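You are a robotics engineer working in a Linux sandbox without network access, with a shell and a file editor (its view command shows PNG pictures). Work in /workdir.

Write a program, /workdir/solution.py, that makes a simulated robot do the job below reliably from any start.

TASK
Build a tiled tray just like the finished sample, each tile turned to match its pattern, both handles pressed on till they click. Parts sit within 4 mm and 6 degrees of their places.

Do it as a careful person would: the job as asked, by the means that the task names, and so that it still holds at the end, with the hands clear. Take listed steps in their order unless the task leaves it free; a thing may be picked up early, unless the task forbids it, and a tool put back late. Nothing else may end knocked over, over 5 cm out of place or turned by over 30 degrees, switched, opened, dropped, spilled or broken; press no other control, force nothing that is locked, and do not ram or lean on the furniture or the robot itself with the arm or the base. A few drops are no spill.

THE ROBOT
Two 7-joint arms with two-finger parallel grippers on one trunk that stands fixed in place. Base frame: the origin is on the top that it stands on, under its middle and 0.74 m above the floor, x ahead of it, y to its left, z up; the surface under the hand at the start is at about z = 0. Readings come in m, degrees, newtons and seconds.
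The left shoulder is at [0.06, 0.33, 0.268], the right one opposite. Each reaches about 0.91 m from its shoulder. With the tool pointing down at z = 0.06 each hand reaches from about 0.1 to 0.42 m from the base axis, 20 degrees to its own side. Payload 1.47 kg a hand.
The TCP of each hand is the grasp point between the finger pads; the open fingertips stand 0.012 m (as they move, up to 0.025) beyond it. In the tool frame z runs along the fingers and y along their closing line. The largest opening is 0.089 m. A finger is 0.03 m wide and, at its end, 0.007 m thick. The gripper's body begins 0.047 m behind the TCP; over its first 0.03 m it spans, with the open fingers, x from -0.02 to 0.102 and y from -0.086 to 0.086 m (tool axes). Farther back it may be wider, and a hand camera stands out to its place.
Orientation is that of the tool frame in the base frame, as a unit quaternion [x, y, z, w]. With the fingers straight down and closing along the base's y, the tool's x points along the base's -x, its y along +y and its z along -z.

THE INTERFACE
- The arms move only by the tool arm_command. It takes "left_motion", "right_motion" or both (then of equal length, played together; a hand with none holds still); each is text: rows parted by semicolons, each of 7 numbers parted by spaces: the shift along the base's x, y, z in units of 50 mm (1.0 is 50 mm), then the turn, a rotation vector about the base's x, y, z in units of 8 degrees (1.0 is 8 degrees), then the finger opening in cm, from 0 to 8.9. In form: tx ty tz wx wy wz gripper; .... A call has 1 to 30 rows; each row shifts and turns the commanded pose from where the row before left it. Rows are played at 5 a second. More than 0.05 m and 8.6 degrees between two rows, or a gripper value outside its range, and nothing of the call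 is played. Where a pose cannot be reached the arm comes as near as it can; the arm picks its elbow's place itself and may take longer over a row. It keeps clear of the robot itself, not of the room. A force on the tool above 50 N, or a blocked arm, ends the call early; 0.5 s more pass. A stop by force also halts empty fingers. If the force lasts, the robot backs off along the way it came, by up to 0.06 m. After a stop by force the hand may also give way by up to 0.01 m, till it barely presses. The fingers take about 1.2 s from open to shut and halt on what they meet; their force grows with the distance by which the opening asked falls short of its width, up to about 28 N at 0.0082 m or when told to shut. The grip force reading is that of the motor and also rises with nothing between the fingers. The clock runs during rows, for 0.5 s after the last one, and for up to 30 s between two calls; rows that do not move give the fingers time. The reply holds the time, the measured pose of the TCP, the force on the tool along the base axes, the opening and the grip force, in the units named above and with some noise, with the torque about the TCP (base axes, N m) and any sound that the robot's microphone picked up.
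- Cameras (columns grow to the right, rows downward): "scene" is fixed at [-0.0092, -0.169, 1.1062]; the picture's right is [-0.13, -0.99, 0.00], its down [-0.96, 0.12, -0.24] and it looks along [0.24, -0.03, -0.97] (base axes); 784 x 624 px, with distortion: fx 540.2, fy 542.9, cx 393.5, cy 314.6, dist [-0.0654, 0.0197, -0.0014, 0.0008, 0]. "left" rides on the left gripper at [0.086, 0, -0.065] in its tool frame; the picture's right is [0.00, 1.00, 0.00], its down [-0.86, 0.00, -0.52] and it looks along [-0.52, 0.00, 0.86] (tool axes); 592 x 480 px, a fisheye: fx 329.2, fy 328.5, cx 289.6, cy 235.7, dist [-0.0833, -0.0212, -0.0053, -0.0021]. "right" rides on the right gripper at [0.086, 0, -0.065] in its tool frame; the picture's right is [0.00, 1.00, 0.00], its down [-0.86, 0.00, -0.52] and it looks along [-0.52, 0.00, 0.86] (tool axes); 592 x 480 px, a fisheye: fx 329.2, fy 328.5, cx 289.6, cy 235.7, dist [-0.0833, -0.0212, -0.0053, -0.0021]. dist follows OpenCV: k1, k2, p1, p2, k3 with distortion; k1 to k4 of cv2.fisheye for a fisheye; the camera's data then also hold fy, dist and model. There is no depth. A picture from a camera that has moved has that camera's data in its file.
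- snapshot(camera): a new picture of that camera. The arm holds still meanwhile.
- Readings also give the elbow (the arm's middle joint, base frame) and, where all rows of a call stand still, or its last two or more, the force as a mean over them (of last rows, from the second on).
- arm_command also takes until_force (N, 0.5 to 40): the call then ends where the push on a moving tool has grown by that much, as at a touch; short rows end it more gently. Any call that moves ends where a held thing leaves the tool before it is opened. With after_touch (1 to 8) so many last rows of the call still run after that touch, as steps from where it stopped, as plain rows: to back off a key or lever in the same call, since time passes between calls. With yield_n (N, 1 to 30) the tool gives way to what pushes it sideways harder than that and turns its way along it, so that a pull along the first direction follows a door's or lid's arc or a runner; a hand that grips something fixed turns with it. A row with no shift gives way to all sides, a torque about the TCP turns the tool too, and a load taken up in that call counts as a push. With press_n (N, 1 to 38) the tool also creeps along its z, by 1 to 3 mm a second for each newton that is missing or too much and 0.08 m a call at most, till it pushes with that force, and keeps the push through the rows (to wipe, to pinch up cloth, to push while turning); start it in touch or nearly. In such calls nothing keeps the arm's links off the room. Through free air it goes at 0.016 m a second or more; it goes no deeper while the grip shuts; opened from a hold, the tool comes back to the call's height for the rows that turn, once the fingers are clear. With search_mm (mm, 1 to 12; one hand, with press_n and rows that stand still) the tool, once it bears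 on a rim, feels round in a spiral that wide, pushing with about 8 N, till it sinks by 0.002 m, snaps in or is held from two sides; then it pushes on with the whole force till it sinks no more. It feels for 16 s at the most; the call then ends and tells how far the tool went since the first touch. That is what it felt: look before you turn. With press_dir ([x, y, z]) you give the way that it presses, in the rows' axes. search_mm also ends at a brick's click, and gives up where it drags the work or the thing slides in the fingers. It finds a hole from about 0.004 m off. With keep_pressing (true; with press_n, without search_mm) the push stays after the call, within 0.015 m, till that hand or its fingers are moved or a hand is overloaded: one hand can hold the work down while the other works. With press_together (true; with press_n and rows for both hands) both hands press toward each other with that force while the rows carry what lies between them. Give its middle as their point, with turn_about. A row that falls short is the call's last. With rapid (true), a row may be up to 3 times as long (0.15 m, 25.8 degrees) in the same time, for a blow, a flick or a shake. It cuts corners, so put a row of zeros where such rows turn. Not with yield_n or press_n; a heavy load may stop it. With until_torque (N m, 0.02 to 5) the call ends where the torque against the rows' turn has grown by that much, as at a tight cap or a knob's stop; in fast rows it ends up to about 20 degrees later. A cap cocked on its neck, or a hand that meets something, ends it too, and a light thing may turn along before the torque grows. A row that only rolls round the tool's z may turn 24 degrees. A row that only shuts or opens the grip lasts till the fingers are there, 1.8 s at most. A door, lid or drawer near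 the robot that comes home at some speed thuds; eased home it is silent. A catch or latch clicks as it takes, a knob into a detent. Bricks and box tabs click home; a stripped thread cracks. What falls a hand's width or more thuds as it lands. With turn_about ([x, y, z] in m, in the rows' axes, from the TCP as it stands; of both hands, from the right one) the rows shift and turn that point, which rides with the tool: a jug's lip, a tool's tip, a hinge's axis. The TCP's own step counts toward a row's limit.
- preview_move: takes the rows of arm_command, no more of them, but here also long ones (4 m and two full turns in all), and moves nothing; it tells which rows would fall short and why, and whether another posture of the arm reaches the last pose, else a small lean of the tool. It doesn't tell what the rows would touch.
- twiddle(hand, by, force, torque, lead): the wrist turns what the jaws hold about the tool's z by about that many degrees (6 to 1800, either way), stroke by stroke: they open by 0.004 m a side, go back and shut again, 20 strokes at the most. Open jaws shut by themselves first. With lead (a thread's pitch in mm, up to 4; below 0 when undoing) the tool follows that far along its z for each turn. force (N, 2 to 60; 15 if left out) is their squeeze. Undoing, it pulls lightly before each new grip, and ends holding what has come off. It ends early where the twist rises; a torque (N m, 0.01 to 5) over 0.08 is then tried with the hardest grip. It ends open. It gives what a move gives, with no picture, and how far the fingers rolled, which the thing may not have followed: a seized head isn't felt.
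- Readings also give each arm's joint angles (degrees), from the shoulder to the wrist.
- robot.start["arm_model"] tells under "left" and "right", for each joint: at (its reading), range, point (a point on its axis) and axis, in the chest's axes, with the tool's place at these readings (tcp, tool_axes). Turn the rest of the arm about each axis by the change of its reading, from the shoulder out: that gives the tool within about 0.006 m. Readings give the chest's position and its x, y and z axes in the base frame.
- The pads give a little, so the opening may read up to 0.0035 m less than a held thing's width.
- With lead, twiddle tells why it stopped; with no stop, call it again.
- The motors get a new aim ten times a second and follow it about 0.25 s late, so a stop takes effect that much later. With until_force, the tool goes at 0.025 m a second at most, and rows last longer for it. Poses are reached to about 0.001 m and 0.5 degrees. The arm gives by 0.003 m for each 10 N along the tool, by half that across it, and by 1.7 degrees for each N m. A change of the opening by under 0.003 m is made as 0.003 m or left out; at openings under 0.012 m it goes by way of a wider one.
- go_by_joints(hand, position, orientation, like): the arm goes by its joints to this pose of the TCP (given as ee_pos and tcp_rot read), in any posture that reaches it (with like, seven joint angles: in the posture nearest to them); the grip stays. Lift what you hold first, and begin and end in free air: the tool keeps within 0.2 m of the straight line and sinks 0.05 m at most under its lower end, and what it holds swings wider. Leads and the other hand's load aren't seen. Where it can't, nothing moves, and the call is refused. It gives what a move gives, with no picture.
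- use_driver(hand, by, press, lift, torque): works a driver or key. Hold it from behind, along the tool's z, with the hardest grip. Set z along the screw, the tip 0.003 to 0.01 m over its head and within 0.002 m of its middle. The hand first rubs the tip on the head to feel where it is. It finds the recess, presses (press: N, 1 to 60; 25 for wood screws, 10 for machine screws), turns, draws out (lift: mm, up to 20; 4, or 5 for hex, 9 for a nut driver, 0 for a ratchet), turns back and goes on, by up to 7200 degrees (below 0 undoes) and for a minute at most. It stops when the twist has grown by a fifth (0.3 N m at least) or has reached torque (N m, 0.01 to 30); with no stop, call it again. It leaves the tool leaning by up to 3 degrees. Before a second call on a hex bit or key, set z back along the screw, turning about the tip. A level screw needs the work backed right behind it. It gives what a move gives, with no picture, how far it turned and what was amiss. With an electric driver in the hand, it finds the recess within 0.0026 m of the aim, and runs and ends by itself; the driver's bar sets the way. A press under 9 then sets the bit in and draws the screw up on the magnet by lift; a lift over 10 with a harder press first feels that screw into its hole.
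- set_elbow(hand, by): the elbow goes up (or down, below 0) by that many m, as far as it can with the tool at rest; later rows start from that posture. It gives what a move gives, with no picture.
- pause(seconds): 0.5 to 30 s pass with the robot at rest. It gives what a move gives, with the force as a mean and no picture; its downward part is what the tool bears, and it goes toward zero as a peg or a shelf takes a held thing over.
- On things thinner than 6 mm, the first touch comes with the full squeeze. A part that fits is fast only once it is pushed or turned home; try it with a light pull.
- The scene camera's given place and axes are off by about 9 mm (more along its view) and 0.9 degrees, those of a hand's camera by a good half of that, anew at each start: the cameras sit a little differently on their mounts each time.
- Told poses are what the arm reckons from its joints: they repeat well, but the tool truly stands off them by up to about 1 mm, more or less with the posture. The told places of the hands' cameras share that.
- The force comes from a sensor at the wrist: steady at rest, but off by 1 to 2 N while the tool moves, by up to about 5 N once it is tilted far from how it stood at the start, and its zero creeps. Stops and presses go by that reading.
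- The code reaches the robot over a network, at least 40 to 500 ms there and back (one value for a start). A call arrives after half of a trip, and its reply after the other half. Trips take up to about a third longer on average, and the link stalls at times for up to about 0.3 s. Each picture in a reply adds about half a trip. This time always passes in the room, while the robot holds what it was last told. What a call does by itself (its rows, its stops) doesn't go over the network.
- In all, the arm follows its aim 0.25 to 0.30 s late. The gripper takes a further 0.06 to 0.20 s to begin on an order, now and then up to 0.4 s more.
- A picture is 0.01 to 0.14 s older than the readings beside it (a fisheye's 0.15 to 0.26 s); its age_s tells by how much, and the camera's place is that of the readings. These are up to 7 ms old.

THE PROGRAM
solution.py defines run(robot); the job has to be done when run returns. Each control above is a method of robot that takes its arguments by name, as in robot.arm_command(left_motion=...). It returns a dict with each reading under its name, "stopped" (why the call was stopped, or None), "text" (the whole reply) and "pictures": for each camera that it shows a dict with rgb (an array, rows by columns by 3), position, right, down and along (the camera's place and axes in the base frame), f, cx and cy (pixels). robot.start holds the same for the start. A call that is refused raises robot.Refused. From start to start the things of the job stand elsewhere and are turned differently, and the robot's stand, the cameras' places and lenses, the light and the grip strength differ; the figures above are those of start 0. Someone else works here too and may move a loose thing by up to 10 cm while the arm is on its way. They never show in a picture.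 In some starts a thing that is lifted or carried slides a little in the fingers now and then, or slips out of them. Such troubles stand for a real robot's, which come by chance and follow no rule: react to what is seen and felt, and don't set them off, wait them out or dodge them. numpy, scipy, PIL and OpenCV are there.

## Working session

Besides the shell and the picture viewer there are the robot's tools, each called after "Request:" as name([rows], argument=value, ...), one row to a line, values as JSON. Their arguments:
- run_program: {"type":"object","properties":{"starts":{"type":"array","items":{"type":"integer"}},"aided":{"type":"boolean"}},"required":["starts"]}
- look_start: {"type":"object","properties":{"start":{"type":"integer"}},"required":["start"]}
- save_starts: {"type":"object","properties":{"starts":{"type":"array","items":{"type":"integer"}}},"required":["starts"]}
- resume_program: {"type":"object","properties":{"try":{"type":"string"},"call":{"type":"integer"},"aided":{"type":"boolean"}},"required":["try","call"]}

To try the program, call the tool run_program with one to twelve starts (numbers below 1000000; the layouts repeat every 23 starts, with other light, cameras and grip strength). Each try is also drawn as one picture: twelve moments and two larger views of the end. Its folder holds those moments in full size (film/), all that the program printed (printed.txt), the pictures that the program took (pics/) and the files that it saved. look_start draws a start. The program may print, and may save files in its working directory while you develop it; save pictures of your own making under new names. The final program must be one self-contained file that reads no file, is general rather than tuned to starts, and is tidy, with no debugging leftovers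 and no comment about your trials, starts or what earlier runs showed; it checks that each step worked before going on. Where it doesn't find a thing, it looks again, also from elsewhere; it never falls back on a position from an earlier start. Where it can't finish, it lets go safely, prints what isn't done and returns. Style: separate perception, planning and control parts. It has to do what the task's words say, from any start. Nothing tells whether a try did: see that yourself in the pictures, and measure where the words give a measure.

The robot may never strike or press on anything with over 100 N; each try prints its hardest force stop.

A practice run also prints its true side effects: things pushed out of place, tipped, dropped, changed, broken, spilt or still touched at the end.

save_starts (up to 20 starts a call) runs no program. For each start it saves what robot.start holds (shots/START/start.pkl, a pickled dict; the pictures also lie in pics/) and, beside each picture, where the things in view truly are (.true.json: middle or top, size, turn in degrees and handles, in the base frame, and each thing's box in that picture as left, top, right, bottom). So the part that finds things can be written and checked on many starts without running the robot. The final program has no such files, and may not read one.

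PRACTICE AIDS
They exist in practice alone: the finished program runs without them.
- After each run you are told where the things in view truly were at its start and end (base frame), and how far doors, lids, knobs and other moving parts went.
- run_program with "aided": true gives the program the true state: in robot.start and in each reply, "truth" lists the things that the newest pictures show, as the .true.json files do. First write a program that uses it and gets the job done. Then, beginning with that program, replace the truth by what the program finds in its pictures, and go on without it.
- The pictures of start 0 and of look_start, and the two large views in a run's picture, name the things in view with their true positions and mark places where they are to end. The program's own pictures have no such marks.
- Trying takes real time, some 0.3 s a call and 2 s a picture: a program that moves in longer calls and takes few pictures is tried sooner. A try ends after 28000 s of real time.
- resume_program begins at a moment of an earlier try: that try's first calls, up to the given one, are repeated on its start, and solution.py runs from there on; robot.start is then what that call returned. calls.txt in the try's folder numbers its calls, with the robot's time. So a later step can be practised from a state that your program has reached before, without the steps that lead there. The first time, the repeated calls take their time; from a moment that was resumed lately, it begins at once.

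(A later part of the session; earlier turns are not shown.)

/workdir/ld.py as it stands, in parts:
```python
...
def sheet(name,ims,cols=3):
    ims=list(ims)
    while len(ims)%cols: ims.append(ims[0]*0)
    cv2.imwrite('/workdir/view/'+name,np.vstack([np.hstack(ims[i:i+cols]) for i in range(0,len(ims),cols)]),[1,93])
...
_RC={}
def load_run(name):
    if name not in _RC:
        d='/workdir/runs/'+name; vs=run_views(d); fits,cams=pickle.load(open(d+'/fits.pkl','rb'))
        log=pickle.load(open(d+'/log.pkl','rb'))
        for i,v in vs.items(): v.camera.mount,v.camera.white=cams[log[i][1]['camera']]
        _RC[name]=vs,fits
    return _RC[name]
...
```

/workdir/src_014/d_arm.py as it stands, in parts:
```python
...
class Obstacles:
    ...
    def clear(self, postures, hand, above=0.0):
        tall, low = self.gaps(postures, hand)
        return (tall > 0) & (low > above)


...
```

```bash
cd /workdir; cat src/d_arm.py; cat ld.py; cat pins.py; cat t46.py
```

```text
# ======================================================================================
# Planning: the arms and the room they move in
# ======================================================================================

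def hand_spheres(opening):
    """Gripper and camera in the tool frame, without the flat ends of the fingers."""
    tip, half = fingertip(opening), opening / 2
    parts = [beads(0.041, (0, 0, -0.15), (0, 0, -0.085)), beads(0.021, (0.045, 0, -0.105), (0.088, 0, -0.07))]
    for side in (1, -1):
        parts += [beads(0.02, (0, side * 0.04, -0.088), (0, side * (half + 0.023), tip - 0.063), step=0.02),
                  beads(0.016, (0, side * (half + 0.006), tip - 0.035))]
    return np.vstack(parts)


def finger_spheres(opening):
    """The flat ends of the fingers in the tool frame."""
    return np.array([(x, side * (opening / 2 + 0.0035), fingertip(opening) - back, 0.0035)
                     for x in np.linspace(-0.012, 0.012, 5) for side in (1, -1) for back in (0.0035, 0.012)])


class Arm:
    """Kinematics of one arm. Links and axes are those of the right arm folded up; the left one mirrors it."""

    FOLDED = np.array([0, 0, 0, np.pi, 0, 0, 0])
    POINTS = np.array([(0, 0, .268), (0, 0, .268), (0, 0, .561), (.0525, 0, .561), (.13, 0, .2185),
                       (.13, 0, .2185), (.206, 0, .1215)])
    TOOL = pose((.206, 0, -.0285), X * np.pi)
    LINKS = (beads(.048, (0, 0, .05), (0, 0, .15)),
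             beads(.048, (0, 0, .19), (0, 0, .268), (0, .04, .268)),
             beads(.047, (0, .085, .268), (0, .085, .375), (0, 0, .385), (0, 0, .44)),
             beads(.046, (0, 0, .48), (.0525, 0, .561), (.0525, -.04, .561)),
             beads(.045, (.0525, -.08, .561), (.13, -.08, .48), (.13, 0, .48), (.13, 0, .42)),
             np.vstack([beads(.042, (.13, 0, .385), (.13, -.01, .35)),
                        beads(.033, (.13, -.04, .335), (.13, -.07, .29), (.13, -.072, .2185))]),
             beads(.043, (.13, -.035, .2185), (.13, .04, .2185), (.206, 0, .2185), (.206, 0, .16)))
    LIMIT_MARGIN = 7 * DEG

    def __init__(self, side, model):
        self.side = side
        mirror = 1 if side == "right" else -1
        self.base = np.array([*model["point"][0][:2], 0.0])
        self.axes = np.array([Z * mirror, Y, Z * mirror, Y, -Z * mirror, Y, -Z * mirror])
        self.points = self.POINTS + self.base
        self.tool = shift(*self.base) @ self.TOOL
        self.links = [moved_spheres(shift(*self.base), link * [1, mirror, 1, 1]) for link in self.LINKS]
        self.low, self.high = np.array(model["range"]).T * DEG + [[self.LIMIT_MARGIN], [-self.LIMIT_MARGIN]]
        self.high[3] += 3 * DEG                         # near the base the elbow has to fold nearly shut
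        self.low[3], self.low[5] = 45 * DEG, 10 * DEG   # neither the elbow nor the wrist is ever straight

    def frames(self, postures):
        """How each link is moved from the folded arm: [..., 8, 4, 4]."""
        postures = np.asarray(postures) - self.FOLDED
        frames = [np.broadcast_to(np.eye(4), postures.shape[:-1] + (4, 4))]
        for joint, (axis, point) in enumerate(zip(self.axes, self.points)):
            step = frames[0].copy()
            step[..., :3, :3] = rotations(axis, postures[..., joint])
            step[..., :3, 3] = point - step[..., :3, :3] @ point
            frames.append(frames[-1] @ step)
        return np.stack(frames, -3)

    def tool_poses(self, postures):
        return self.frames(postures)[..., 7, :, :] @ self.tool

    def spheres(self, postures, hand):
        """Centres [..., n, 3], radii and link numbers of the arm with the given spheres on its tool."""
        links = self.links + [moved_spheres(self.tool, hand)]
        frames = self.frames(postures)
        centres = [link[:, :3] @ np.swapaxes(frames[..., i, :3, :3], -1, -2) + frames[..., i, None, :3, 3]
                   for i, link in enumerate(links)]
        numbers = np.repeat(np.arange(8), [len(link) for link in links])
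        return np.concatenate(centres, -2), np.vstack(links)[:, 3], numbers

    def postures(self, tool):
        """Postures within the joints' ranges that reach a pose, in closed form for a sweep of the last joint."""
        axes, shoulder, elbow, wrist = self.axes, self.points[0], self.points[3], self.points[4]
        roll = np.tile(np.linspace(self.low[6], self.high[6], 57), 4)
        first, second = np.repeat([[0, 0, 1, 1], [0, 1, 0, 1]], 57, axis=1)
        moved = tool @ inverse(self.tool)
        wrist_turn = moved[:3, :3] @ rotations(axes[6], -roll)
        centre = apply(moved, self.points[6]) + rotate(wrist_turn, wrist - self.points[6])
        fore, upper = wrist - elbow, shoulder - elbow
        bend = angles_giving(axes[3], fore, upper, (fore @ fore + upper @ upper - norm(centre - shoulder) ** 2) / 2)[1]
        from_fore = elbow - wrist + rotate(rotations(axes[3], -bend), upper)
        from_wrist = unrotate(wrist_turn, shoulder - centre)
        twist = np.choose(first, angles_giving(axes[4], axes[5], from_fore, dot(axes[5], from_wrist)))
        nod = angle_about(axes[5], from_wrist, unrotate(rotations(axes[4], twist), from_fore))
        lower = rotations(axes[3], bend) @ rotations(axes[4], twist) @ rotations(axes[5], nod)
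        upper_turn = wrist_turn @ np.swapaxes(lower, -1, -2)
        lean = np.choose(second, angles_giving(axes[1], axes[2], axes[0], rotate(upper_turn, axes[2]) @ axes[0]))
        swing = angle_about(axes[0], rotate(rotations(axes[1], lean), axes[2]), rotate(upper_turn, axes[2]))
        rest = np.swapaxes(rotations(axes[0], swing) @ rotations(axes[1], lean), -1, -2) @ upper_turn
        swivel = angle_about(axes[2], X, rotate(rest, X))
        found = wrap(np.c_[swing, lean, swivel, bend, twist, nod, roll]) + self.FOLDED
        return found[self.within_range(found)]

    def within_range(self, postures, slack=0.0):
        return ((postures >= self.low - slack - 1e-9) & (postures <= self.high + slack + 1e-9)).all(-1)

    def follow(self, postures, goal, steps=4):
        """Where postures drift when rows take the tool straight to a goal: [steps, n, 7]; nan if they fail."""
        start, trail = self.tool_poses(postures[0]), []
        for share in np.arange(1, steps + 1) / steps:
            aim = blend(start, goal, share)
            for _ in range(2):
                frames = self.frames(postures)
                tools = frames[:, 7] @ self.tool
                axes = rotate(frames[:, :7, :3, :3], self.axes)
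                points = rotate(frames[:, :7, :3, :3], self.points) + frames[:, :7, :3, 3]
                jacobian = np.concatenate([np.cross(axes, tools[:, None, :3, 3] - points), axes], -1)
                twist = np.cross(tools[:, :3, :3], aim[:3, :3], axis=-2).sum(-1) / 2
                error = np.c_[aim[:3, 3] - tools[:, :3, 3], twist]
                gram = np.swapaxes(jacobian, 1, 2) @ jacobian + 1e-5 * np.eye(6)
                postures = postures + rotate(jacobian, np.linalg.solve(gram, error[..., None])[..., 0])
            reached = norm(self.tool_poses(postures)[:, :3, 3] - aim[:3, 3]) < MM
            trail.append(np.where(reached[:, None], postures, np.nan))
        return np.array(trail)

    def awkwardness(self, postures):
        """Small for an upright elbow, an untwisted forearm and joints far from their stops."""
        elbow = self.frames(postures)[..., 3, :, :] @ np.append(self.points[3], 1)
        room = np.minimum(postures - self.low, self.high - postures)
        return (0.5 * abs(postures[..., 2]) + 0.5 * abs(postures[..., 4]) + 0.15 * postures[..., 4] ** 2
                + 3 * (0.57 - elbow[..., 2]) + 2 * np.maximum(0.25 - room, 0).sum(-1))


MAST = np.vstack([beads(.05, (0, 0, .03), (0, 0, .05)), beads(.035, (.05, 0, .09), (-.08, 0, .09)),
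                  beads(.022, (0, 0, .12), (-.2, 0, .8))])


def sphere_gaps(centres, radii, others, other_radii):
    """The least gap between two sets of spheres, for each leading index."""
    squares = (dot(centres, centres)[..., None] + dot(others, others)[..., None, :]
               - 2 * centres @ np.swapaxes(others, -1, -2))
    return (np.sqrt(np.maximum(squares, 0)) - radii[:, None] - other_radii).min((-1, -2))


def self_gaps(centres, radii, links):
    pairs = ((links <= 1, links >= 4), (links == 2, links >= 5), ((links == 3) | (links == 4), links == 7))
    gaps = [sphere_gaps(centres[..., a, :], radii[a], centres[..., b, :], radii[b]) for a, b in pairs]
    forearm = sphere_gaps(centres[..., links == 5, :], radii[links == 5], centres[..., links == 7, :], radii[links == 7])
    return np.min(gaps + [forearm + 0.01], 0)


class Obstacles:
    """All that one arm has to keep clear of."""

    def __init__(self, arm, fixtures, parts, other_arm_spheres):
        self.arm, self.other = arm, other_arm_spheres
        self.fixtures = boxes_of(fixtures) if fixtures else None
        self.parts = boxes_of(parts) if parts else None

    def gaps(self, postures, hand):
        """For each posture, the room to spare toward tall things, and toward the bench and the parts on it."""
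        centres, radii, links = self.arm.spheres(postures, hand)
        gap = self_gaps(centres, radii, links) - 0.015
        centres, radii = centres[..., links > 1, :], radii[links > 1]
        tall = [gap, sphere_gaps(centres, radii, MAST[:, :3], MAST[:, 3]) - 0.012,
                sphere_gaps(centres, radii, *self.other) - 0.025]
        if self.fixtures:
            tall.append((box_gaps(centres, *self.fixtures).min(-1) - radii).min(-1) - 0.008)
        low = centres[..., 2] - radii
        near = low < 0.1
        if self.parts and near.any():
            low[near] = np.minimum(low[near], box_gaps(centres[near], *self.parts).min(-1)
                                   - np.broadcast_to(radii, low.shape)[near])
        return np.min(tall, 0), low.min(-1)

    def clear(self, postures, hand, above=0.0):
        tall, low = self.gaps(postures, hand)
        return (tall > 0) & (low > above)


class Reach:
    """A way to use an arm: the tool's poses from the first on, the posture for the first, and what it costs."""

    def __init__(self, poses, cost=0.0, **details):
        self.poses, self.cost, self.posture = poses, cost, None
        self.__dict__.update(details)


def travel(a, b):
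    return norm((a - b) * (1, 1, .7, 1, .7, .5, .35))


def best_reach(obstacles, options, hand, start=None):
    """The cheapest option for which the arm has a posture that is clear all along; None if there is none."""
    arm = obstacles.arm
    postures = [arm.postures(option.poses[0]) for option in options]
    owners = np.repeat(np.arange(len(options)), [len(found) for found in postures])
    if not len(owners):
        return None
    postures = np.vstack(postures)
    costs = arm.awkwardness(postures) + np.array([option.cost for option in options])[owners]
    if start is not None:
        costs += 0.5 * travel(postures, start)
    best, order = None, np.argsort(costs)
    for batch in np.array_split(order, len(order) // 40 + 1):
        if best and costs[batch[0]] > best.cost:
            break
        batch = batch[obstacles.clear(postures[batch], hand)]
        for owner in np.unique(owners[batch]):
            chosen = batch[owners[batch] == owner]
            trail = postures[chosen][None]
            for goal in options[owner].poses[1:]:
                alive = np.isfinite(trail[-1]).all(-1)
                chosen, trail = chosen[alive], trail[:, alive]
                if len(chosen):
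                    trail = np.concatenate([trail, arm.follow(trail[-1], goal)])
            alive = arm.within_range(trail, 2 * DEG).all(0)
            if not alive.any():
                continue
            chosen, trail = chosen[alive], trail[:, alive]
            tall, low = (gap.min(0) for gap in obstacles.gaps(trail, hand))
            total = np.where((tall > 0) & (low > 0), costs[chosen] + 50 * np.maximum(0.025 - tall, 0), np.inf)
            if total.min() < (best.cost if best else np.inf):
                best = Reach(**{k: v for k, v in vars(options[owner]).items() if k != "cost"}, cost=total.min())
                best.posture = postures[chosen[total.argmin()]]
    return best


# Lean of the shoulder and bend of the elbow, in degrees, for stops on a way that is not straight.
STOPOVERS = np.array([(-25, 110), (-5, 110), (15, 110), (-25, 140), (-5, 140), (-16, 155), (-25, 163)])


def plan_route(obstacles, start, goal, hand, refused, carrying):
    """Postures to pass on the way to a goal, each leg straight in the joints; None if no way is clear.

    Legs like those that the robot has refused are left out. A load is kept low, so that it has not far to fall.
    """
    arm = obstacles.arm
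    ends = np.array([start, goal])
    tall_floor, low_floor = (min(want, gap.min() - 0.003) for want, gap in zip((0.005, 0.012), obstacles.gaps(ends, hand)))

    @functools.lru_cache(None)
    def leg_clear(i, j):
        if any(travel(nodes[i], a) + travel(nodes[j], b) < 0.45 for a, b in refused):
            return False
        postures = np.linspace(nodes[i], nodes[j], int(travel(nodes[i], nodes[j]) / 0.06) + 4)
        tall, low = obstacles.gaps(postures, hand)
        path = arm.tool_poses(postures)[:, :3, 3]
        bulge = norm(path - np.linspace(path[0], path[-1], len(path))).max()
        return (tall.min() > tall_floor and low.min() > low_floor and bulge < 0.18
                and path[:, 2].min() > min(path[0, 2], path[-1, 2]) - 0.035)

    nodes = [start, goal]
    if leg_clear(0, 1):
        return [goal]
    stops = [arm.follow(end[None], shift(z=rise) @ arm.tool_poses(end))[-1, 0] for end in ends for rise in (0.04, 0.12, 0.22)]
    for share, (lean, bend) in itertools.product((0, .25, .5, .75, 1), STOPOVERS * DEG):
        swing, _, swivel, _, _, _, roll = (1 - share) * start + share * goal
        stops.append(np.array([swing + swivel, lean, 0, bend, 0, np.pi - lean - bend, roll]))
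        stops.append(np.array([swing, lean, swivel, bend, 0, np.pi - lean - bend, roll]))
    stops = np.array(stops)
    stops = stops[arm.within_range(stops, 2 * DEG)]
    nodes += list(stops[obstacles.clear(stops, hand, 0.012)])
    heights = arm.tool_poses(np.array(nodes))[:, 2, 3]
    lengths = travel(np.array(nodes)[:, None], np.array(nodes)[None]) + 0.3 + 15 * carrying * np.maximum(heights - 0.09, 0)
    for _ in range(400):
        total, before = dijkstra(lengths, indices=0, return_predecessors=True)
        if total[1] > 100:
            return None
        path = [1]
        while path[0] != 0:
            path.insert(0, before[path[0]])
        blocked = next(((i, j) for i, j in zip(path, path[1:]) if not leg_clear(i, j)), None)
        if blocked is None:
            return [nodes[i] for i in path[1:]]
        lengths[blocked] = 1000
    return None


def viewing_options(target, distance, unlike=None):
    """Tool poses from which the camera has a point in its clear field; costlier if turned like a given yaw."""
    options = []
    in_tool = apply(NOMINAL_MOUNT, np.array([0, -np.sin(12 * DEG), np.cos(12 * DEG)]) * distance)
    for yaw, pitch in itertools.product(np.arange(0, 360, 30) * DEG, (0, 15 * DEG, -15 * DEG)):
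        tool = tool_pose((0, 0, 0), yaw, pitch)
        tool[:3, 3] = target - apply(tool, in_tool)
        cost = 0.0 if pitch >= 0 else 0.8
        if unlike is not None:
            cost += sum(3 * max(1 - abs(wrap(yaw - other)) / (75 * DEG), 0) for other in unlike)
        options.append(Reach([tool], cost, yaw=yaw))
    return options


import glob,os
os.environ.setdefault('OMP_NUM_THREADS','1'); os.environ.setdefault('OPENBLAS_NUM_THREADS','1')
for f in sorted(glob.glob('/workdir/src/[a-h]_*.py')): exec(compile(open(f).read(),f,'exec'))
import pickle,time,json,sys
np.set_printoptions(precision=2,suppress=True,linewidth=180)
def load_pic(path):
    p=json.load(open(path[:-4]+'.json')); p['rgb']=cv2.imread(path)[...,::-1].copy(); return p
def pic_view(path,cam,opening=.0888):
    p=load_pic(path); axes=Rotation.from_matrix(np.array([p['right'],p['down'],p['along']]).T).as_matrix()
    pos=np.array(p['position'])-axes@NOMINAL_MOUNT[:3,:3].T@NOMINAL_MOUNT[:3,3]
    return View(p,cam,pos,opening)
def truth(s):
    th={}
    for c in ('scene','left','right'):
        for t in json.load(open(f'/workdir/shots/{s%23}/pics/000_{c}.true.json'))['things']: th[(t['name'],tuple(t['centre']))]=t
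    return list(th.values())
def overlay(view,parts,scale=2,col=(0,255,0)):
    im=cv2.resize(np.ascontiguousarray(view.picture['rgb'][...,::-1]),None,fx=scale,fy=scale,interpolation=cv2.INTER_CUBIC)
    for part in parts:
        eye=apply(inverse(part.pose),view.eye)
        for so in part.kind.solids:
            for a,b in so.outline(eye)[0]:
                n=int(norm(a-b)/.003)+2; P=view.project(apply(part.pose,np.linspace(a,b,n)))
                for u,v in (P+.5)*scale-.5:
                    if 0<=u<im.shape[1]-1 and 0<=v<im.shape[0]-1: im[int(round(v)),int(round(u))]=col
    return im
import re
def run5_views(s,cam):
    fs=sorted(glob.glob(f'/workdir/runs/005_start{s}/pics/*_right.png'))[1:]
    lines=open(f'/workdir/runs/005_start{s}/printed.txt').read().split('\n')
    ps=[np.array(re.search(r'p\[(.*?)\]',lines[i-1]).group(1).split(),float)/1000 for i,l in enumerate(lines) if 'snap' in l and ' r p[' in lines[i-1]]
    assert len(ps)==len(fs)==16
    return [View(load_pic(f),cam,p,w) for f,p,w in zip(fs,ps,[.0888]*12+[.062,.03,.016,0])]
def survey_data(s):
    cams=pickle.load(open('/workdir/cams.pkl','rb')); cam=Camera(); cam.mount,cam.white,ry=cams[s]
    vs=run5_views(s,cam); return vs[6:12],ry,vs[12:]
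def run4_views():
    cam=survey_data(0)[0][0].camera; last=None; vs=[]
    for e in pickle.load(open('/workdir/runs/004_start0/log.pkl','rb')):
        for r in e:
            if not isinstance(r,dict): continue
            if 'right_ee_pos' in r: last=r
            p=r if 'rgb' in r else (r.get('pictures') or {}).get('right')
            if p and last: vs.append(View(p,cam,last['right_ee_pos'],last['right_gripper_width']))
    return vs
def show(part): return '%-11s %s yaw %7.2f tilt %5.1f'%(part.kind.name,part.pose[:3,3]*1000,yaw_of(part.pose)/DEG,tilt_of(part.pose)/DEG)
def sheet(name,ims,cols=3):
    ims=list(ims)
    while len(ims)%cols: ims.append(ims[0]*0)
    cv2.imwrite('/workdir/view/'+name,np.vstack([np.hstack(ims[i:i+cols]) for i in range(0,len(ims),cols)]),[1,93])
import re
def run_views(d):
    """call number -> view, with the calibrated camera"""
    log=pickle.load(open(d+'/log.pkl','rb')); cams={'left':Camera(),'right':Camera()}; vs={}; last=None
    tr=open(d+'/trace.txt').read(); files=[f for f in sorted(glob.glob(d+'/pics/*.png'),key=lambda f:int(os.path.basename(f).split('_')[0])) if '/000_' not in f]
    for m in re.finditer(r'snap \d+\n\s+calibrate <calibrate True \[(.*?)\] \[(.*?)\]',tr):
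        n=int(re.findall(r'#(\d+) snap',tr[:m.start()+8])[-1]); side=log[n][1]['camera']
        cams[side].mount=NOMINAL_MOUNT@pose(*(np.array(g.split(),float)/1000 for g in m.groups()))
    for i,(name,kw,r) in enumerate(log):
        if isinstance(r,str): continue
        if 'right_ee_pos' in r: last=r
        if name=='snapshot':
            c=kw['camera']; vs[i]=View(load_pic(files.pop(0)),cams[c],last[c+'_ee_pos'],last[c+'_gripper_width'])
    for c in cams.values():
        mine=[v for v in vs.values() if v.camera is c][:7]
        if mine: c.white=bench_colour(mine)
    return vs
KINDS={k.name:k for k in (*TILES,*RAILS,HANDLE,BOARD,RACK,FIXTURES,PEDESTALS)}
def unpk(l): return [Part(KINDS[n],p) for n,p in l]
_RC={}
def load_run(name):
    if name not in _RC:
        d='/workdir/runs/'+name; vs=run_views(d); fits,cams=pickle.load(open(d+'/fits.pkl','rb'))
        log=pickle.load(open(d+'/log.pkl','rb'))
        for i,v in vs.items(): v.camera.mount,v.camera.white=cams[log[i][1]['camera']]
        _RC[name]=vs,fits
    return _RC[name]
class _R: pass
def cell_at(name,call,what):
    """a Cell, a hand and the views as they were at a recorded fit"""
    vs,fits=load_run(name); f=[f for n,c,f in fits if n==what and c==call][0]
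    r=_R(); r.start=pickle.load(open('/workdir/shots/0/start.pkl','rb')); c=Cell(r); sc=unpk(f['scenery'])
    c.fixtures=[p for p in sc if p.kind is FIXTURES]; c.rack=[p for p in sc if p.kind is RACK][0]; c.area=BENCH_TOP+(0,c.rack.pose[1,3])
    n=0
    if f['tray']:
        tp=unpk(f['tray']); c.tray=Tray(tp[0]); n=len(tp)
        for p in tp[1:]: min((s for s in c.tray.slots if s.kind is p.kind),key=lambda s:norm(s.start[:3,3]-c.tray.local(p)[:3,3])).part=p
    c.loose=sc[3+n:]; h=c.right
    if f.get('held'): h.held=unpk(f['held'])[0]; h.held_width=f.get('width',0)
    return c,h,[vs[i] for i in f['views']]
def show_hits(view,parts,others,doubt=None,scale=1.3):
    im=cv2.resize(np.ascontiguousarray(view.picture['rgb'][...,::-1]),None,fx=scale,fy=scale,interpolation=cv2.INTER_CUBIC)
    doubt=doubt or flat_doubt(2,1); others=[o for o in others if o not in parts]
    pr=Profiles([view],parts,others,doubt,doubt.frame_for(parts[0]),3,.0007)
    P=np.vstack([outline_points(view,p,parts,others)[0] for p in parts]); hits=pr.steps[:,abs(pr.offsets)<=1].max(1); lev=pr.leverage().max(1)
    for (u,v),h,w in zip((view.project(P)+.5)*scale-.5,hits,pr.weights): cv2.circle(im,(int(u),int(v)),1+int(w>.5),(int(255*(1-h)),int(255*h),int(255*(1-h))),-1)
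    cv2.putText(im,str((hits@pr.leverage()).round(2)),(5,20),0,.6,(0,255,255),2)
    return im
import sys,re
for run in sys.argv[1:]:
    out=''; kind=''
    for l in open(f'runs/{run}/trace.txt'):
        if l.startswith('FILL'): kind=l[5]+l.split()[2][0]
        m=re.match(r'\s+#(\d+)',l)
        if m: c=m.group(1)
        if l.startswith('MOUNT'): out+=f' |{kind}#{c}:'; e=0
        v=[float(x) for x in l.split('[')[1].split(']')[0].split()] if 'heights <' in l or 'feel <' in l else 0
        if 'heights <touch' in l: out+=' T%.1f'%v[e]; e=1-e
        if 'heights <find' in l: out+=' %.1f'%v[e]+'*'*(v[e]<-3); e+=v[e]<-3
        if 'feel <slip_on' in l or 'feel <lay' in l: out+=' (%.1f)'%v[2]
        if l.startswith('>>> Setb'): out+=' !'+l[13:48].strip()
    print(run,out)
exec(open('/workdir/ld.py').read())
ims=[]
for a in sys.argv[1:]:
    run,calls=a.split(':'); vs,_=load_run(run)
    for c in calls.split(','):
        im=np.ascontiguousarray(vs[int(c)].picture['rgb'][...,::-1]); cv2.putText(im,run[4:]+':'+c,(5,15),0,.5,(0,255,255),1); ims.append(im)
    _RC.clear()
sheet('a.jpg',ims,3 if len(ims)>4 else 2)
```

```bash
cd /workdir; for s in 18 7 23 45 14 17 32 42; do echo "== $s"; ls runs/016_start$s | tr '\n' ' '; echo; cat runs/016_start$s/printed.txt | cut -c1-110 | awk '{k=$0; sub(/^#[0-9]+ /,"",k); if(k==p){n++} else {if(n)print "   (x" n " more)"; n=0; print}; p=k}' | head -40; done
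```

```text
== 18
calls.txt film film.png fits.pkl log.pkl pics printed.txt solution.py trace.txt 
#403 Setback: the short rail does not go down on its pins
#664 The tray is finished.
#664 cpu 82 pics 107
== 7
calls.txt film film.png fits.pkl log.pkl pics printed.txt solution.py trace.txt 
#273 Setback: a flower tile is not in the left hand
   (x2 more)
#411 Setback: the flower tile does not sit in the fingers as it should
#557 Setback: the short rail does not go down on its pins
#657 Setback: a short rail is not in the right hand
#862 Setback: the handle does not find its pin
#864 Setback: a handle is not in the right hand
#960 The tray is finished.
#960 cpu 186 pics 174
== 23
calls.txt film film.png fits.pkl log.pkl pics printed.txt solution.py trace.txt 
#79 Setback: the long rail finds no pin under it
#184 Setback: a border tile is not in the right hand
#309 Setback: a corner tile is not in the right hand
#605 Setback: the handle does not go down on its pins
#796 Setback: the handle does not find its pin
   (x1 more)
#925 The tray is finished.
#925 cpu 148 pics 161
== 45
calls.txt film film.png fits.pkl log.pkl pics printed.txt solution.py trace.txt 
#181 Setback: a corner tile is not in the right hand
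   (x1 more)
#359 Setback: a border tile is not in the right hand
#608 Setback: a handle is not in the right hand
   (x1 more)
#656 Setback: no hand can take a border tile
#756 The tray is finished.
#756 cpu 140 pics 155
== 14
calls.txt film film.png fits.pkl log.pkl pics printed.txt solution.py trace.txt 
#504 Setback: the short rail does not go down on its pins
#527 Setback: no hand can take a border tile
   (x21 more)
#998 Setback: a handle does not click on
#1020 Setback: the tray is no longer where it was
#1024 Not done: a handle is not mounted
Not done: a handle has not clicked on
#1024 cpu 360 pics 294
== 17
calls.txt film film.png fits.pkl log.pkl pics printed.txt solution.py trace.txt 
#39 Setback: a long rail is not in the right hand
#138 Setback: a corner tile is not in the right hand
   (x3 more)
#479 Setback: a flower tile is not in the right hand
   (x1 more)
#635 Setback: a corner tile is not in the right hand
   (x1 more)
#714 Setback: a border tile is not in the right hand
#877 Setback: the short rail does not go down on its pins
#907 Setback: the fingers met something on their way down
#935 Setback: a corner tile is not in the right hand
   (x1 more)
#1013 Setback: the fingers met something on their way down
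#1039 Setback: a corner tile is not in the right hand
#1064 Setback: the fingers met something on their way down
#1095 Setback: a corner tile is not in the right hand
#1115 Setback: no hand can take a short rail
#1137 Setback: a corner tile is not in the right hand
   (x2 more)
#1206 Setback: no hand can take a border tile
#1228 Setback: a corner tile is not in the right hand
   (x1 more)
#1257 Not done: a corner tile is not mounted
Not done: a border tile is not mounted
Not done: a corner tile is not mounted
   (x1 more)
Not done: a short rail is not mounted
   (x1 more)
Not done: a handle is not mounted
   (x1 more)
Not done: a border tile is 7 mm and 0 degrees off its place
   (x1 more)
Not done: a border tile is 22 mm and 0 degrees off its place
Not done: a flower tile is 8 mm and 0 degrees off its place
Not done: a border tile is 10 mm and 5 degrees off its place
#1257 cpu 525 pics 329
== 32
calls.txt film film.png fits.pkl log.pkl pics printed.txt solution.py trace.txt 
#313 Setback: a border tile is not in the left hand
   (x1 more)
#409 Setback: no clear way for the left arm
#435 Setback: a border tile is not in the left hand
   (x2 more)
#529 Setback: no clear way for the left arm
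#555 Setback: a border tile is not in the left hand
#593 Setback: no clear way for the left arm
   (x1 more)
#646 Setback: a border tile is not in the left hand
#672 Setback: no clear way for the left arm
   (x13 more)
#928 Not done: a border tile is not mounted
Not done: a short rail is not mounted
   (x1 more)
Not done: a handle is not mounted
   (x1 more)
Not done: a corner tile is 21 mm and 0 degrees off its place
Not done: a border tile is 8 mm and 0 degrees off its place
Not done: a border tile is 6 mm and 0 degrees off its place
Not done: a corner tile is 22 mm and 0 degrees off its place
Not done: a corner tile is 21 mm and 0 degrees off its place
Not done: a border tile is 8 mm and 0 degrees off its place
Not done: a border tile is 7 mm and 0 degrees off its place
Not done: a corner tile is 22 mm and 0 degrees off its place
Not done: a border tile is 21 mm and 0 degrees off its place
Not done: a flower tile is 8 mm and 0 degrees off its place
   (x1 more)
#928 cpu 419 pics 271
== 42
calls.txt film film.png fits.pkl log.pkl pics printed.txt solution.py trace.txt 
#96 Setback: a long rail is no longer where it was
#337 Setback: a flower tile is not in the left hand
#421 Setback: the flower tile does not go down into its place
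   (x10 more)
#1194 Setback: a border tile is not in the left hand
#1215 Setback: no hand can take a border tile
#1280 Setback: the flower tile does not go down into its place
#1300 ^^^^^^^^^^^^^^^^^^^^^^^^^^^^^^^^^^^^^^^^^^^^^^^^^^^^^
  File "solution.py", line 1591, in look_at
    return hand.look()
           ~~~~~~~~~^^
  File "solution.py", line 2254, in _look2
    v = _look(s); v.call = len(_REC.log) - 1; return v
  File "solution.py", line 1436, in look
    return self.view_of(self.robot.snapshot(camera=self.side)["pictures"][self.side])
                        ~~~~~~~~~~~~~~~~~~~^^^^^^^^^^^^^^^^^^
  File "solution.py", line 2212, in call
    if len(s.log) > MAX_CALLS: raise KeyboardInterrupt
                               ^^^^^^^^^^^^^^^^^^^^^^^
KeyboardInterrupt

#1300 cpu 349 pics 309
```

View /workdir/runs/016_start18/film.png

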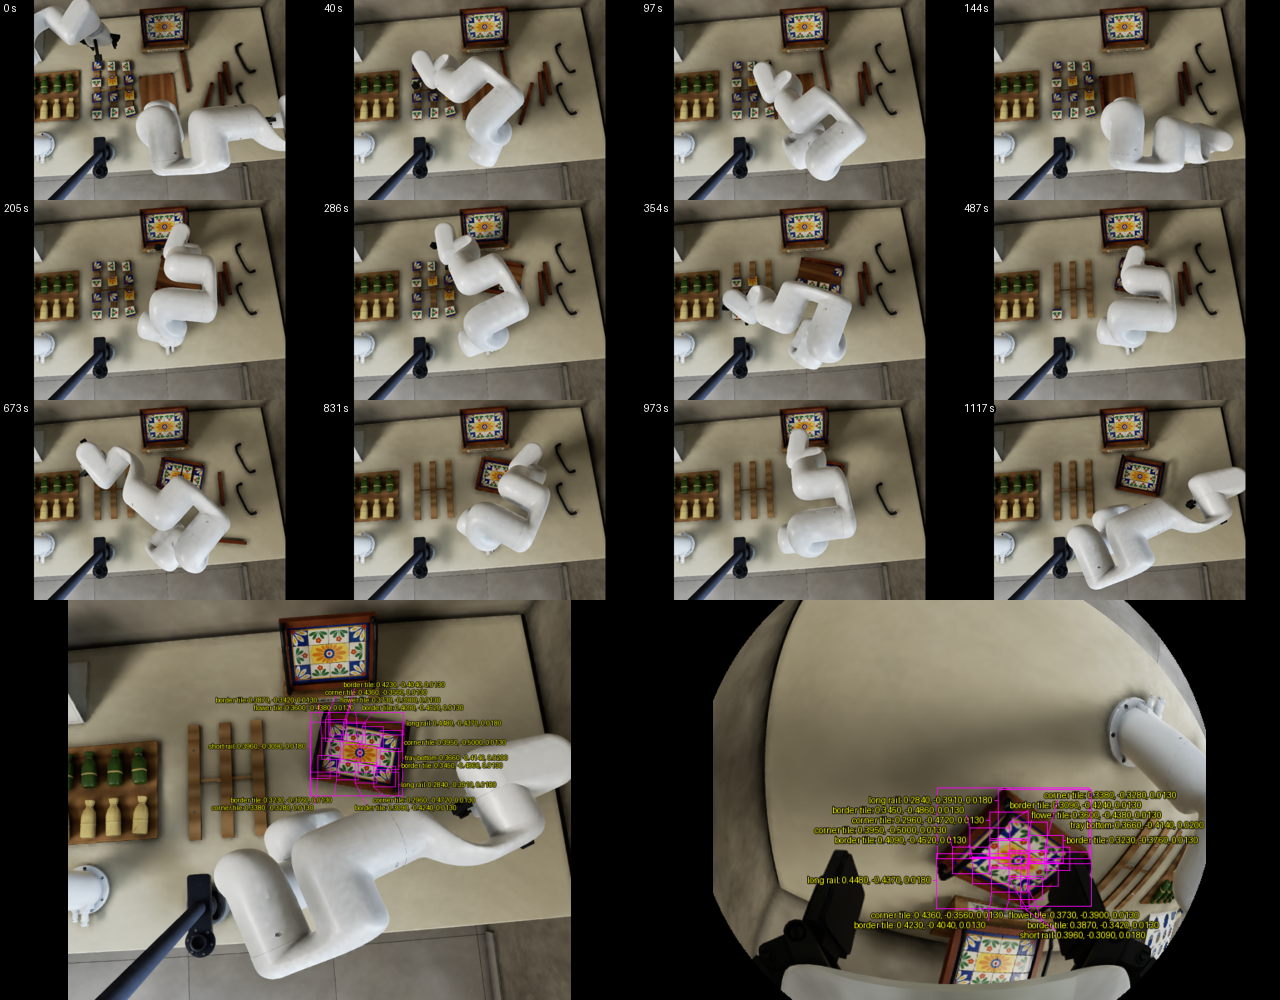

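```bash
cd /workdir; python pins.py 016_start18 016_start7 016_start23 016_start45 016_start14 016_start17 016_start32 016_start42 | sed 's/|[cbf]t#[0-9]*: ([0-9.-]*) / /g' | tr -s ' '
```

```text
016_start18 |lr#42: T0.2 T0.7 -5.4* -4.8* (0.3) |lr#94: T0.7 T3.4 -0.5 -0.5 -0.4 -0.1 -4.2* -7.9* (1.2) |sr#347: T-0.5 T-1.1 -0.8 -1.4 -0.7 -0.6 -6.4* -2.7 0.4 1.3 -1.4 -0.1 -1.0 -2.8 -3.1* (20.0) (15.2) (13.2) (13.3) (13.1) (14.3) (13.6) (13.6) (13.0) (14.9) !the short rail does not go down on |sr#436: T-0.5 T-0.4 -0.2 -0.9 -0.3 -0.5 -5.3* -2.3 -3.2* (1.8) |sr#499: T0.3 T-0.9 -0.7 -0.7 -0.5 -0.5 -6.0* -0.7 0.5 0.1 -8.3* (2.9) |h[#559: T2.0 T-2.2 -1.7 -1.9 -2.5 -1.1 -2.0 -1.6 -1.5 -5.8* 1.0 -3.0* (1.3) |h[#629: T1.6 T-1.8 -5.7* -5.4* (1.2)
016_start7 |lr#41: T0.2 T0.7 -4.7* -6.1* (0.9) |lr#79: T0.4 T1.3 -1.2 -1.0 -1.2 -1.0 -4.6* -6.5* (1.2) |ft#272: !a flower tile is not in the left ha !a flower tile is not in the left ha |ft#348: !a flower tile is not in the left ha |ft#409: !the flower tile does not sit in the |sr#500: T-1.2 T-0.3 0.1 -0.1 -0.4 -0.2 -6.2* -0.7 0.7 -1.4 0.4 -1.2 -1.6 -2.2 -4.1* (17.0) (11.2) (8.6) (9.5) (8.7) (8.8) (10.0) (9.8) (12.1) (8.1) !the short rail does not go down on |sr#591: T-0.1 T-0.4 -6.1* 2.1 -1.1 -5.1* (11.8) (14.0) (15.0) (15.3) (16.2) (0.7) !a short rail is not in the right ha |sr#685: T-0.4 T-0.8 -0.8 -1.0 -1.3 -0.6 -5.0* -7.6* (1.3) |h[#736: T1.7 T-3.4 -1.7 -3.0* -4.7* (1.4) |h[#790: T-2.5 T-1.0 -0.1 -0.2 -0.0 0.2 -0.6 0.1 -0.6 0.2 0.1 -1.8 -0.0 -0.1 -0.3 -0.3 -1.1 -0.1 -0.1 -2.2 -0.3 -0.1 -0.1 -0.3 -1.9 -0.1 -0.4 -1.5 -0.2 -1.1 -0.1 -0.6 !the handle does not find its pin !a handle is not in the right hand |h[#907: T-0.3 T-0.8 -1.4 -2.1 -1.3 -1.4 -2.8 -0.9 -2.2 -1.4 -1.0 -5.3* 2.5 -6.2* (1.7)
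016_start23 |lr#42: T0.9 T0.0 -6.1* -4.8* (0.1) |lr#69: T4.2 !the long rail finds no pin under it |lr#110: T0.8 T-0.0 -1.0 -1.1 -0.8 -0.3 -4.7* -1.2 -8.6* (3.5) |bt#183: !a border tile is not in the right h !a corner tile is not in the right h |sr#447: T-0.0 T3.2 -1.0 -2.1 -1.1 -0.7 -5.6* -0.6 -0.7 0.1 -8.0* (2.9) |sr#516: T0.1 T-2.1 -5.5* -6.1* (9.2) (0.5) |h[#545: T3.5 T-5.2 -1.4 -2.0 -0.9 -0.2 -1.6 -0.5 -1.4 -1.0 -0.6 -4.3* -1.9 -1.9 -1.3 -1.5 -5.1* (6.9) (4.7) (4.7) (6.0) (5.4) (4.1) (5.5) (5.7) (4.4) (6.0) !the handle does not go down on its |h[#636: T3.6 T-5.2 -1.2 -1.9 -1.4 -0.2 -4.9* -2.7 -2.8 -1.2 0.4 -2.0 -1.7 -1.4 -1.3 -2.7 -2.9 -1.5 -3.2* (10.4) (7.4) (2.1) |h[#724: T0.2 T13.3 0.5 -0.2 0.5 0.2 -0.6 0.5 -0.2 -0.1 0.0 -1.4 0.1 0.2 -0.4 0.1 -1.3 0.0 0.1 -2.1 -0.2 0.0 0.2 -0.3 -3.0 -0.3 -0.3 -2.2 -0.3 -0.3 -0.3 -0.5 !the handle does not find its pin |h[#827: T2.0 T-2.3 -0.8 -0.8 -1.6 -0.2 -1.5 -1.1 -0.3 -5.5* 2.5 !the handle does not find its pin |h[#887: T1.9 T-1.6 -1.5 -3.8* 0.4 -6.3* (1.5)
016_start45 |lr#42: T0.7 T-0.0 -5.0* -5.2* (0.6) |lr#81: T0.4 T1.5 -5.0* -5.9* (0.6) !a corner tile is not in the right h |ct#260: !a corner tile is not in the right h |bt#358: !a border tile is not in the right h |sr#429: T-0.5 T3.0 -1.4 -4.3* -2.3 -0.7 -0.5 1.0 -7.0* (3.0) |sr#493: T0.2 T-1.4 -1.1 -3.6* -8.7* (2.2) |h[#522: T3.3 T-4.7 -0.6 -1.7 -1.1 -0.3 -2.0 -0.3 -1.4 -1.6 -0.4 -2.0 -0.8 -0.6 -4.0* -0.6 -1.4 -0.4 -1.6 -1.0 -0.3 -1.7 -2.0 -5.3* (9.6) (8.2) (7.5) (7.7) (6.7) (3.9) !a handle is not in the right hand !a handle is not in the right hand !no hand can take a border tile |h[#699: T1.0 T6.8 -1.7 -1.9 -2.1 -1.3 -3.0 -1.0 -1.5 -2.3 -1.1 -5.2* -2.0 -3.1* (1.3)
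016_start14 |lr#40: T0.8 T1.2 -1.3 -0.9 -1.6 -0.9 -5.1* -6.0* (0.6) |lr#111: T0.5 T0.3 -6.0* -6.4* (0.6) |sr#371: T-1.1 T-1.0 -1.0 -1.0 -0.8 -0.6 -3.3* -5.6* (11.1) (10.9) (1.5) |sr#438: T0.2 T0.2 -0.7 -0.6 -0.8 -0.0 -1.1 -0.5 -0.4 -4.7* -0.4 -0.6 0.1 -0.8 -0.9 -1.0 -2.1 -2.1 -2.8 -7.3* (17.6) (7.8) (7.7) (7.5) (8.8) (7.8) (9.9) (9.7) (9.2) (11.1) !the short rail does not go down on !no hand can take a border tile !no hand can take a border tile !no hand can take a border tile !no hand can take a border tile !no hand can take a border tile !no hand can take a border tile !no hand can take a border tile !no hand can take a border tile !no hand can take a border tile !no hand can take a border tile !no hand can take a border tile !no hand can take a border tile !no hand can take a border tile !no hand can take a border tile !no hand can take a border tile !no hand can take a border tile !no hand can take a border tile !no hand can take a border tile !no hand can take a border tile !no hand can take a border tile !no hand can take a border tile !no hand can take a border tile |sr#890: T-0.3 T-0.8 0.2 -0.0 -0.6 -0.0 -0.6 -0.3 -0.1 -4.5* -5.7* (0.3) |h[#957: T0.6 T-0.1 -1.4 -1.9 -1.4 -1.3 -5.0* -6.8* (1.5) !a handle does not click on !the tray is no longer where it was
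016_start17 !a long rail is not in the right han |lr#65: T0.0 T0.2 -5.2* -5.3* (0.3) |lr#104: T0.3 T-0.1 -0.6 -1.4 -1.3 -0.8 -4.7* -6.3* (1.3) |ct#137: !a corner tile is not in the right h |ct#177: !a corner tile is not in the right h |ct#317: !a corner tile is not in the right h !a corner tile is not in the right h |ft#476: !a flower tile is not in the right h |ft#577: !a flower tile is not in the right h !a corner tile is not in the right h |ct#688: !a corner tile is not in the right h !a border tile is not in the right h |sr#830: T-0.0 T4.2 -5.6* -1.6 -1.6 -0.2 -1.1 -0.1 -0.2 -9.4* (15.0) (16.0) (15.2) (15.0) (16.1) (14.6) (15.4) (15.6) (4.7) (5.9) !the short rail does not go down on !the fingers met something on their !a corner tile is not in the right h !a corner tile is not in the right h !the fingers met something on their !a corner tile is not in the right h !the fingers met something on their !a corner tile is not in the right h !no hand can take a short rail !a corner tile is not in the right h !a corner tile is not in the right h !a corner tile is not in the right h !no hand can take a border tile !a corner tile is not in the right h !a corner tile is not in the right h
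016_start32 |lr#41: T0.7 T0.5 -4.4* -6.8* (0.3) |lr#68: T0.6 T0.7 -1.3 -1.5 -1.1 -0.6 -5.5* -5.4* (0.5) (2.5) !a border tile is not in the left ha !a border tile is not in the left ha !no clear way for the left arm !a border tile is not in the left ha !a border tile is not in the left ha !a border tile is not in the left ha !no clear way for the left arm !a border tile is not in the left ha !no clear way for the left arm !no clear way for the left arm !a border tile is not in the left ha !no clear way for the left arm !no clear way for the left arm !no clear way for the left arm !no clear way for the left arm !no clear way for the left arm !no clear way for the left arm !no clear way for the left arm !no clear way for the left arm !no clear way for the left arm !no clear way for the left arm !no clear way for the left arm !no clear way for the left arm !no clear way for the left arm !no clear way for the left arm
016_start42 |lr#57: T0.9 T2.1 -1.2 -4.3* -8.6* (2.4) !a long rail is no longer where it w |lr#123: T1.0 T0.3 -0.2 -0.3 -0.4 -0.3 -1.1 -0.4 -0.4 -0.7 -0.6 -4.1* -10.2* (5.7) (5.5) (4.6) (3.8) (2.3) !a flower tile is not in the left ha (9.6) (9.8) (9.7) (10.1) (9.7) (10.0) (10.0) !the flower tile does not go down in (9.6) (10.1) (9.7) (9.5) (9.8) (10.1) (9.6) !the flower tile does not go down in (9.6) (10.1) (10.0) (9.8) (10.0) (9.9) (9.7) !the flower tile does not go down in (9.5) (9.9) (9.6) (9.9) (9.9) (10.1) (9.6) !the flower tile does not go down in (10.2) (10.2) (10.0) (10.2) (10.4) (10.4) (10.2) !the flower tile does not go down in (9.8) (9.8) (9.5) (9.8) (9.8) (10.1) (10.3) !the flower tile does not go down in (10.4) (10.1) (9.9) (10.0) (9.9) (9.6) (9.8) !the flower tile does not go down in (9.7) (9.9) (10.1) (9.7) (9.9) (10.0) (10.1) !the flower tile does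 not go down in (10.5) (10.3) (10.6) (10.4) (10.3) (10.3) (10.3) !the flower tile does not go down in (9.9) (9.9) (9.8) (9.4) (10.0) (9.4) (9.9) !the flower tile does not go down in (10.3) (10.2) (10.4) (10.3) (10.2) (10.4) (10.3) !the flower tile does not go down in !a border tile is not in the left ha !no hand can take a border tile (10.3) (10.3) (10.0) (9.9) (10.2) (10.2) (9.9) !the flower tile does not go down in
```

```bash
cd /workdir; ls runs/016_start18/film; cat > t53.py <<'E'
exec(open('/workdir/ld.py').read())
ims=[]
for run in sys.argv[1:]:
    vs,_=load_run(run); v=vs[max(vs)]
    im=np.ascontiguousarray(v.picture['rgb'][...,::-1]); cv2.putText(im,run[4:],(5,15),0,.5,(0,255,255),1); ims.append(im); _RC.clear()
sheet('a.jpg',ims,3 if len(ims)>4 else 2)
E
python t53.py 016_start18 016_start7 016_start23 016_start45
```

```text
00_0s.png
01_40s.png
02_97s.png
03_144s.png
04_205s.png
05_286s.png
06_354s.png
07_487s.png
08_673s.png
09_831s.png
10_973s.png
11_1117s.png
```

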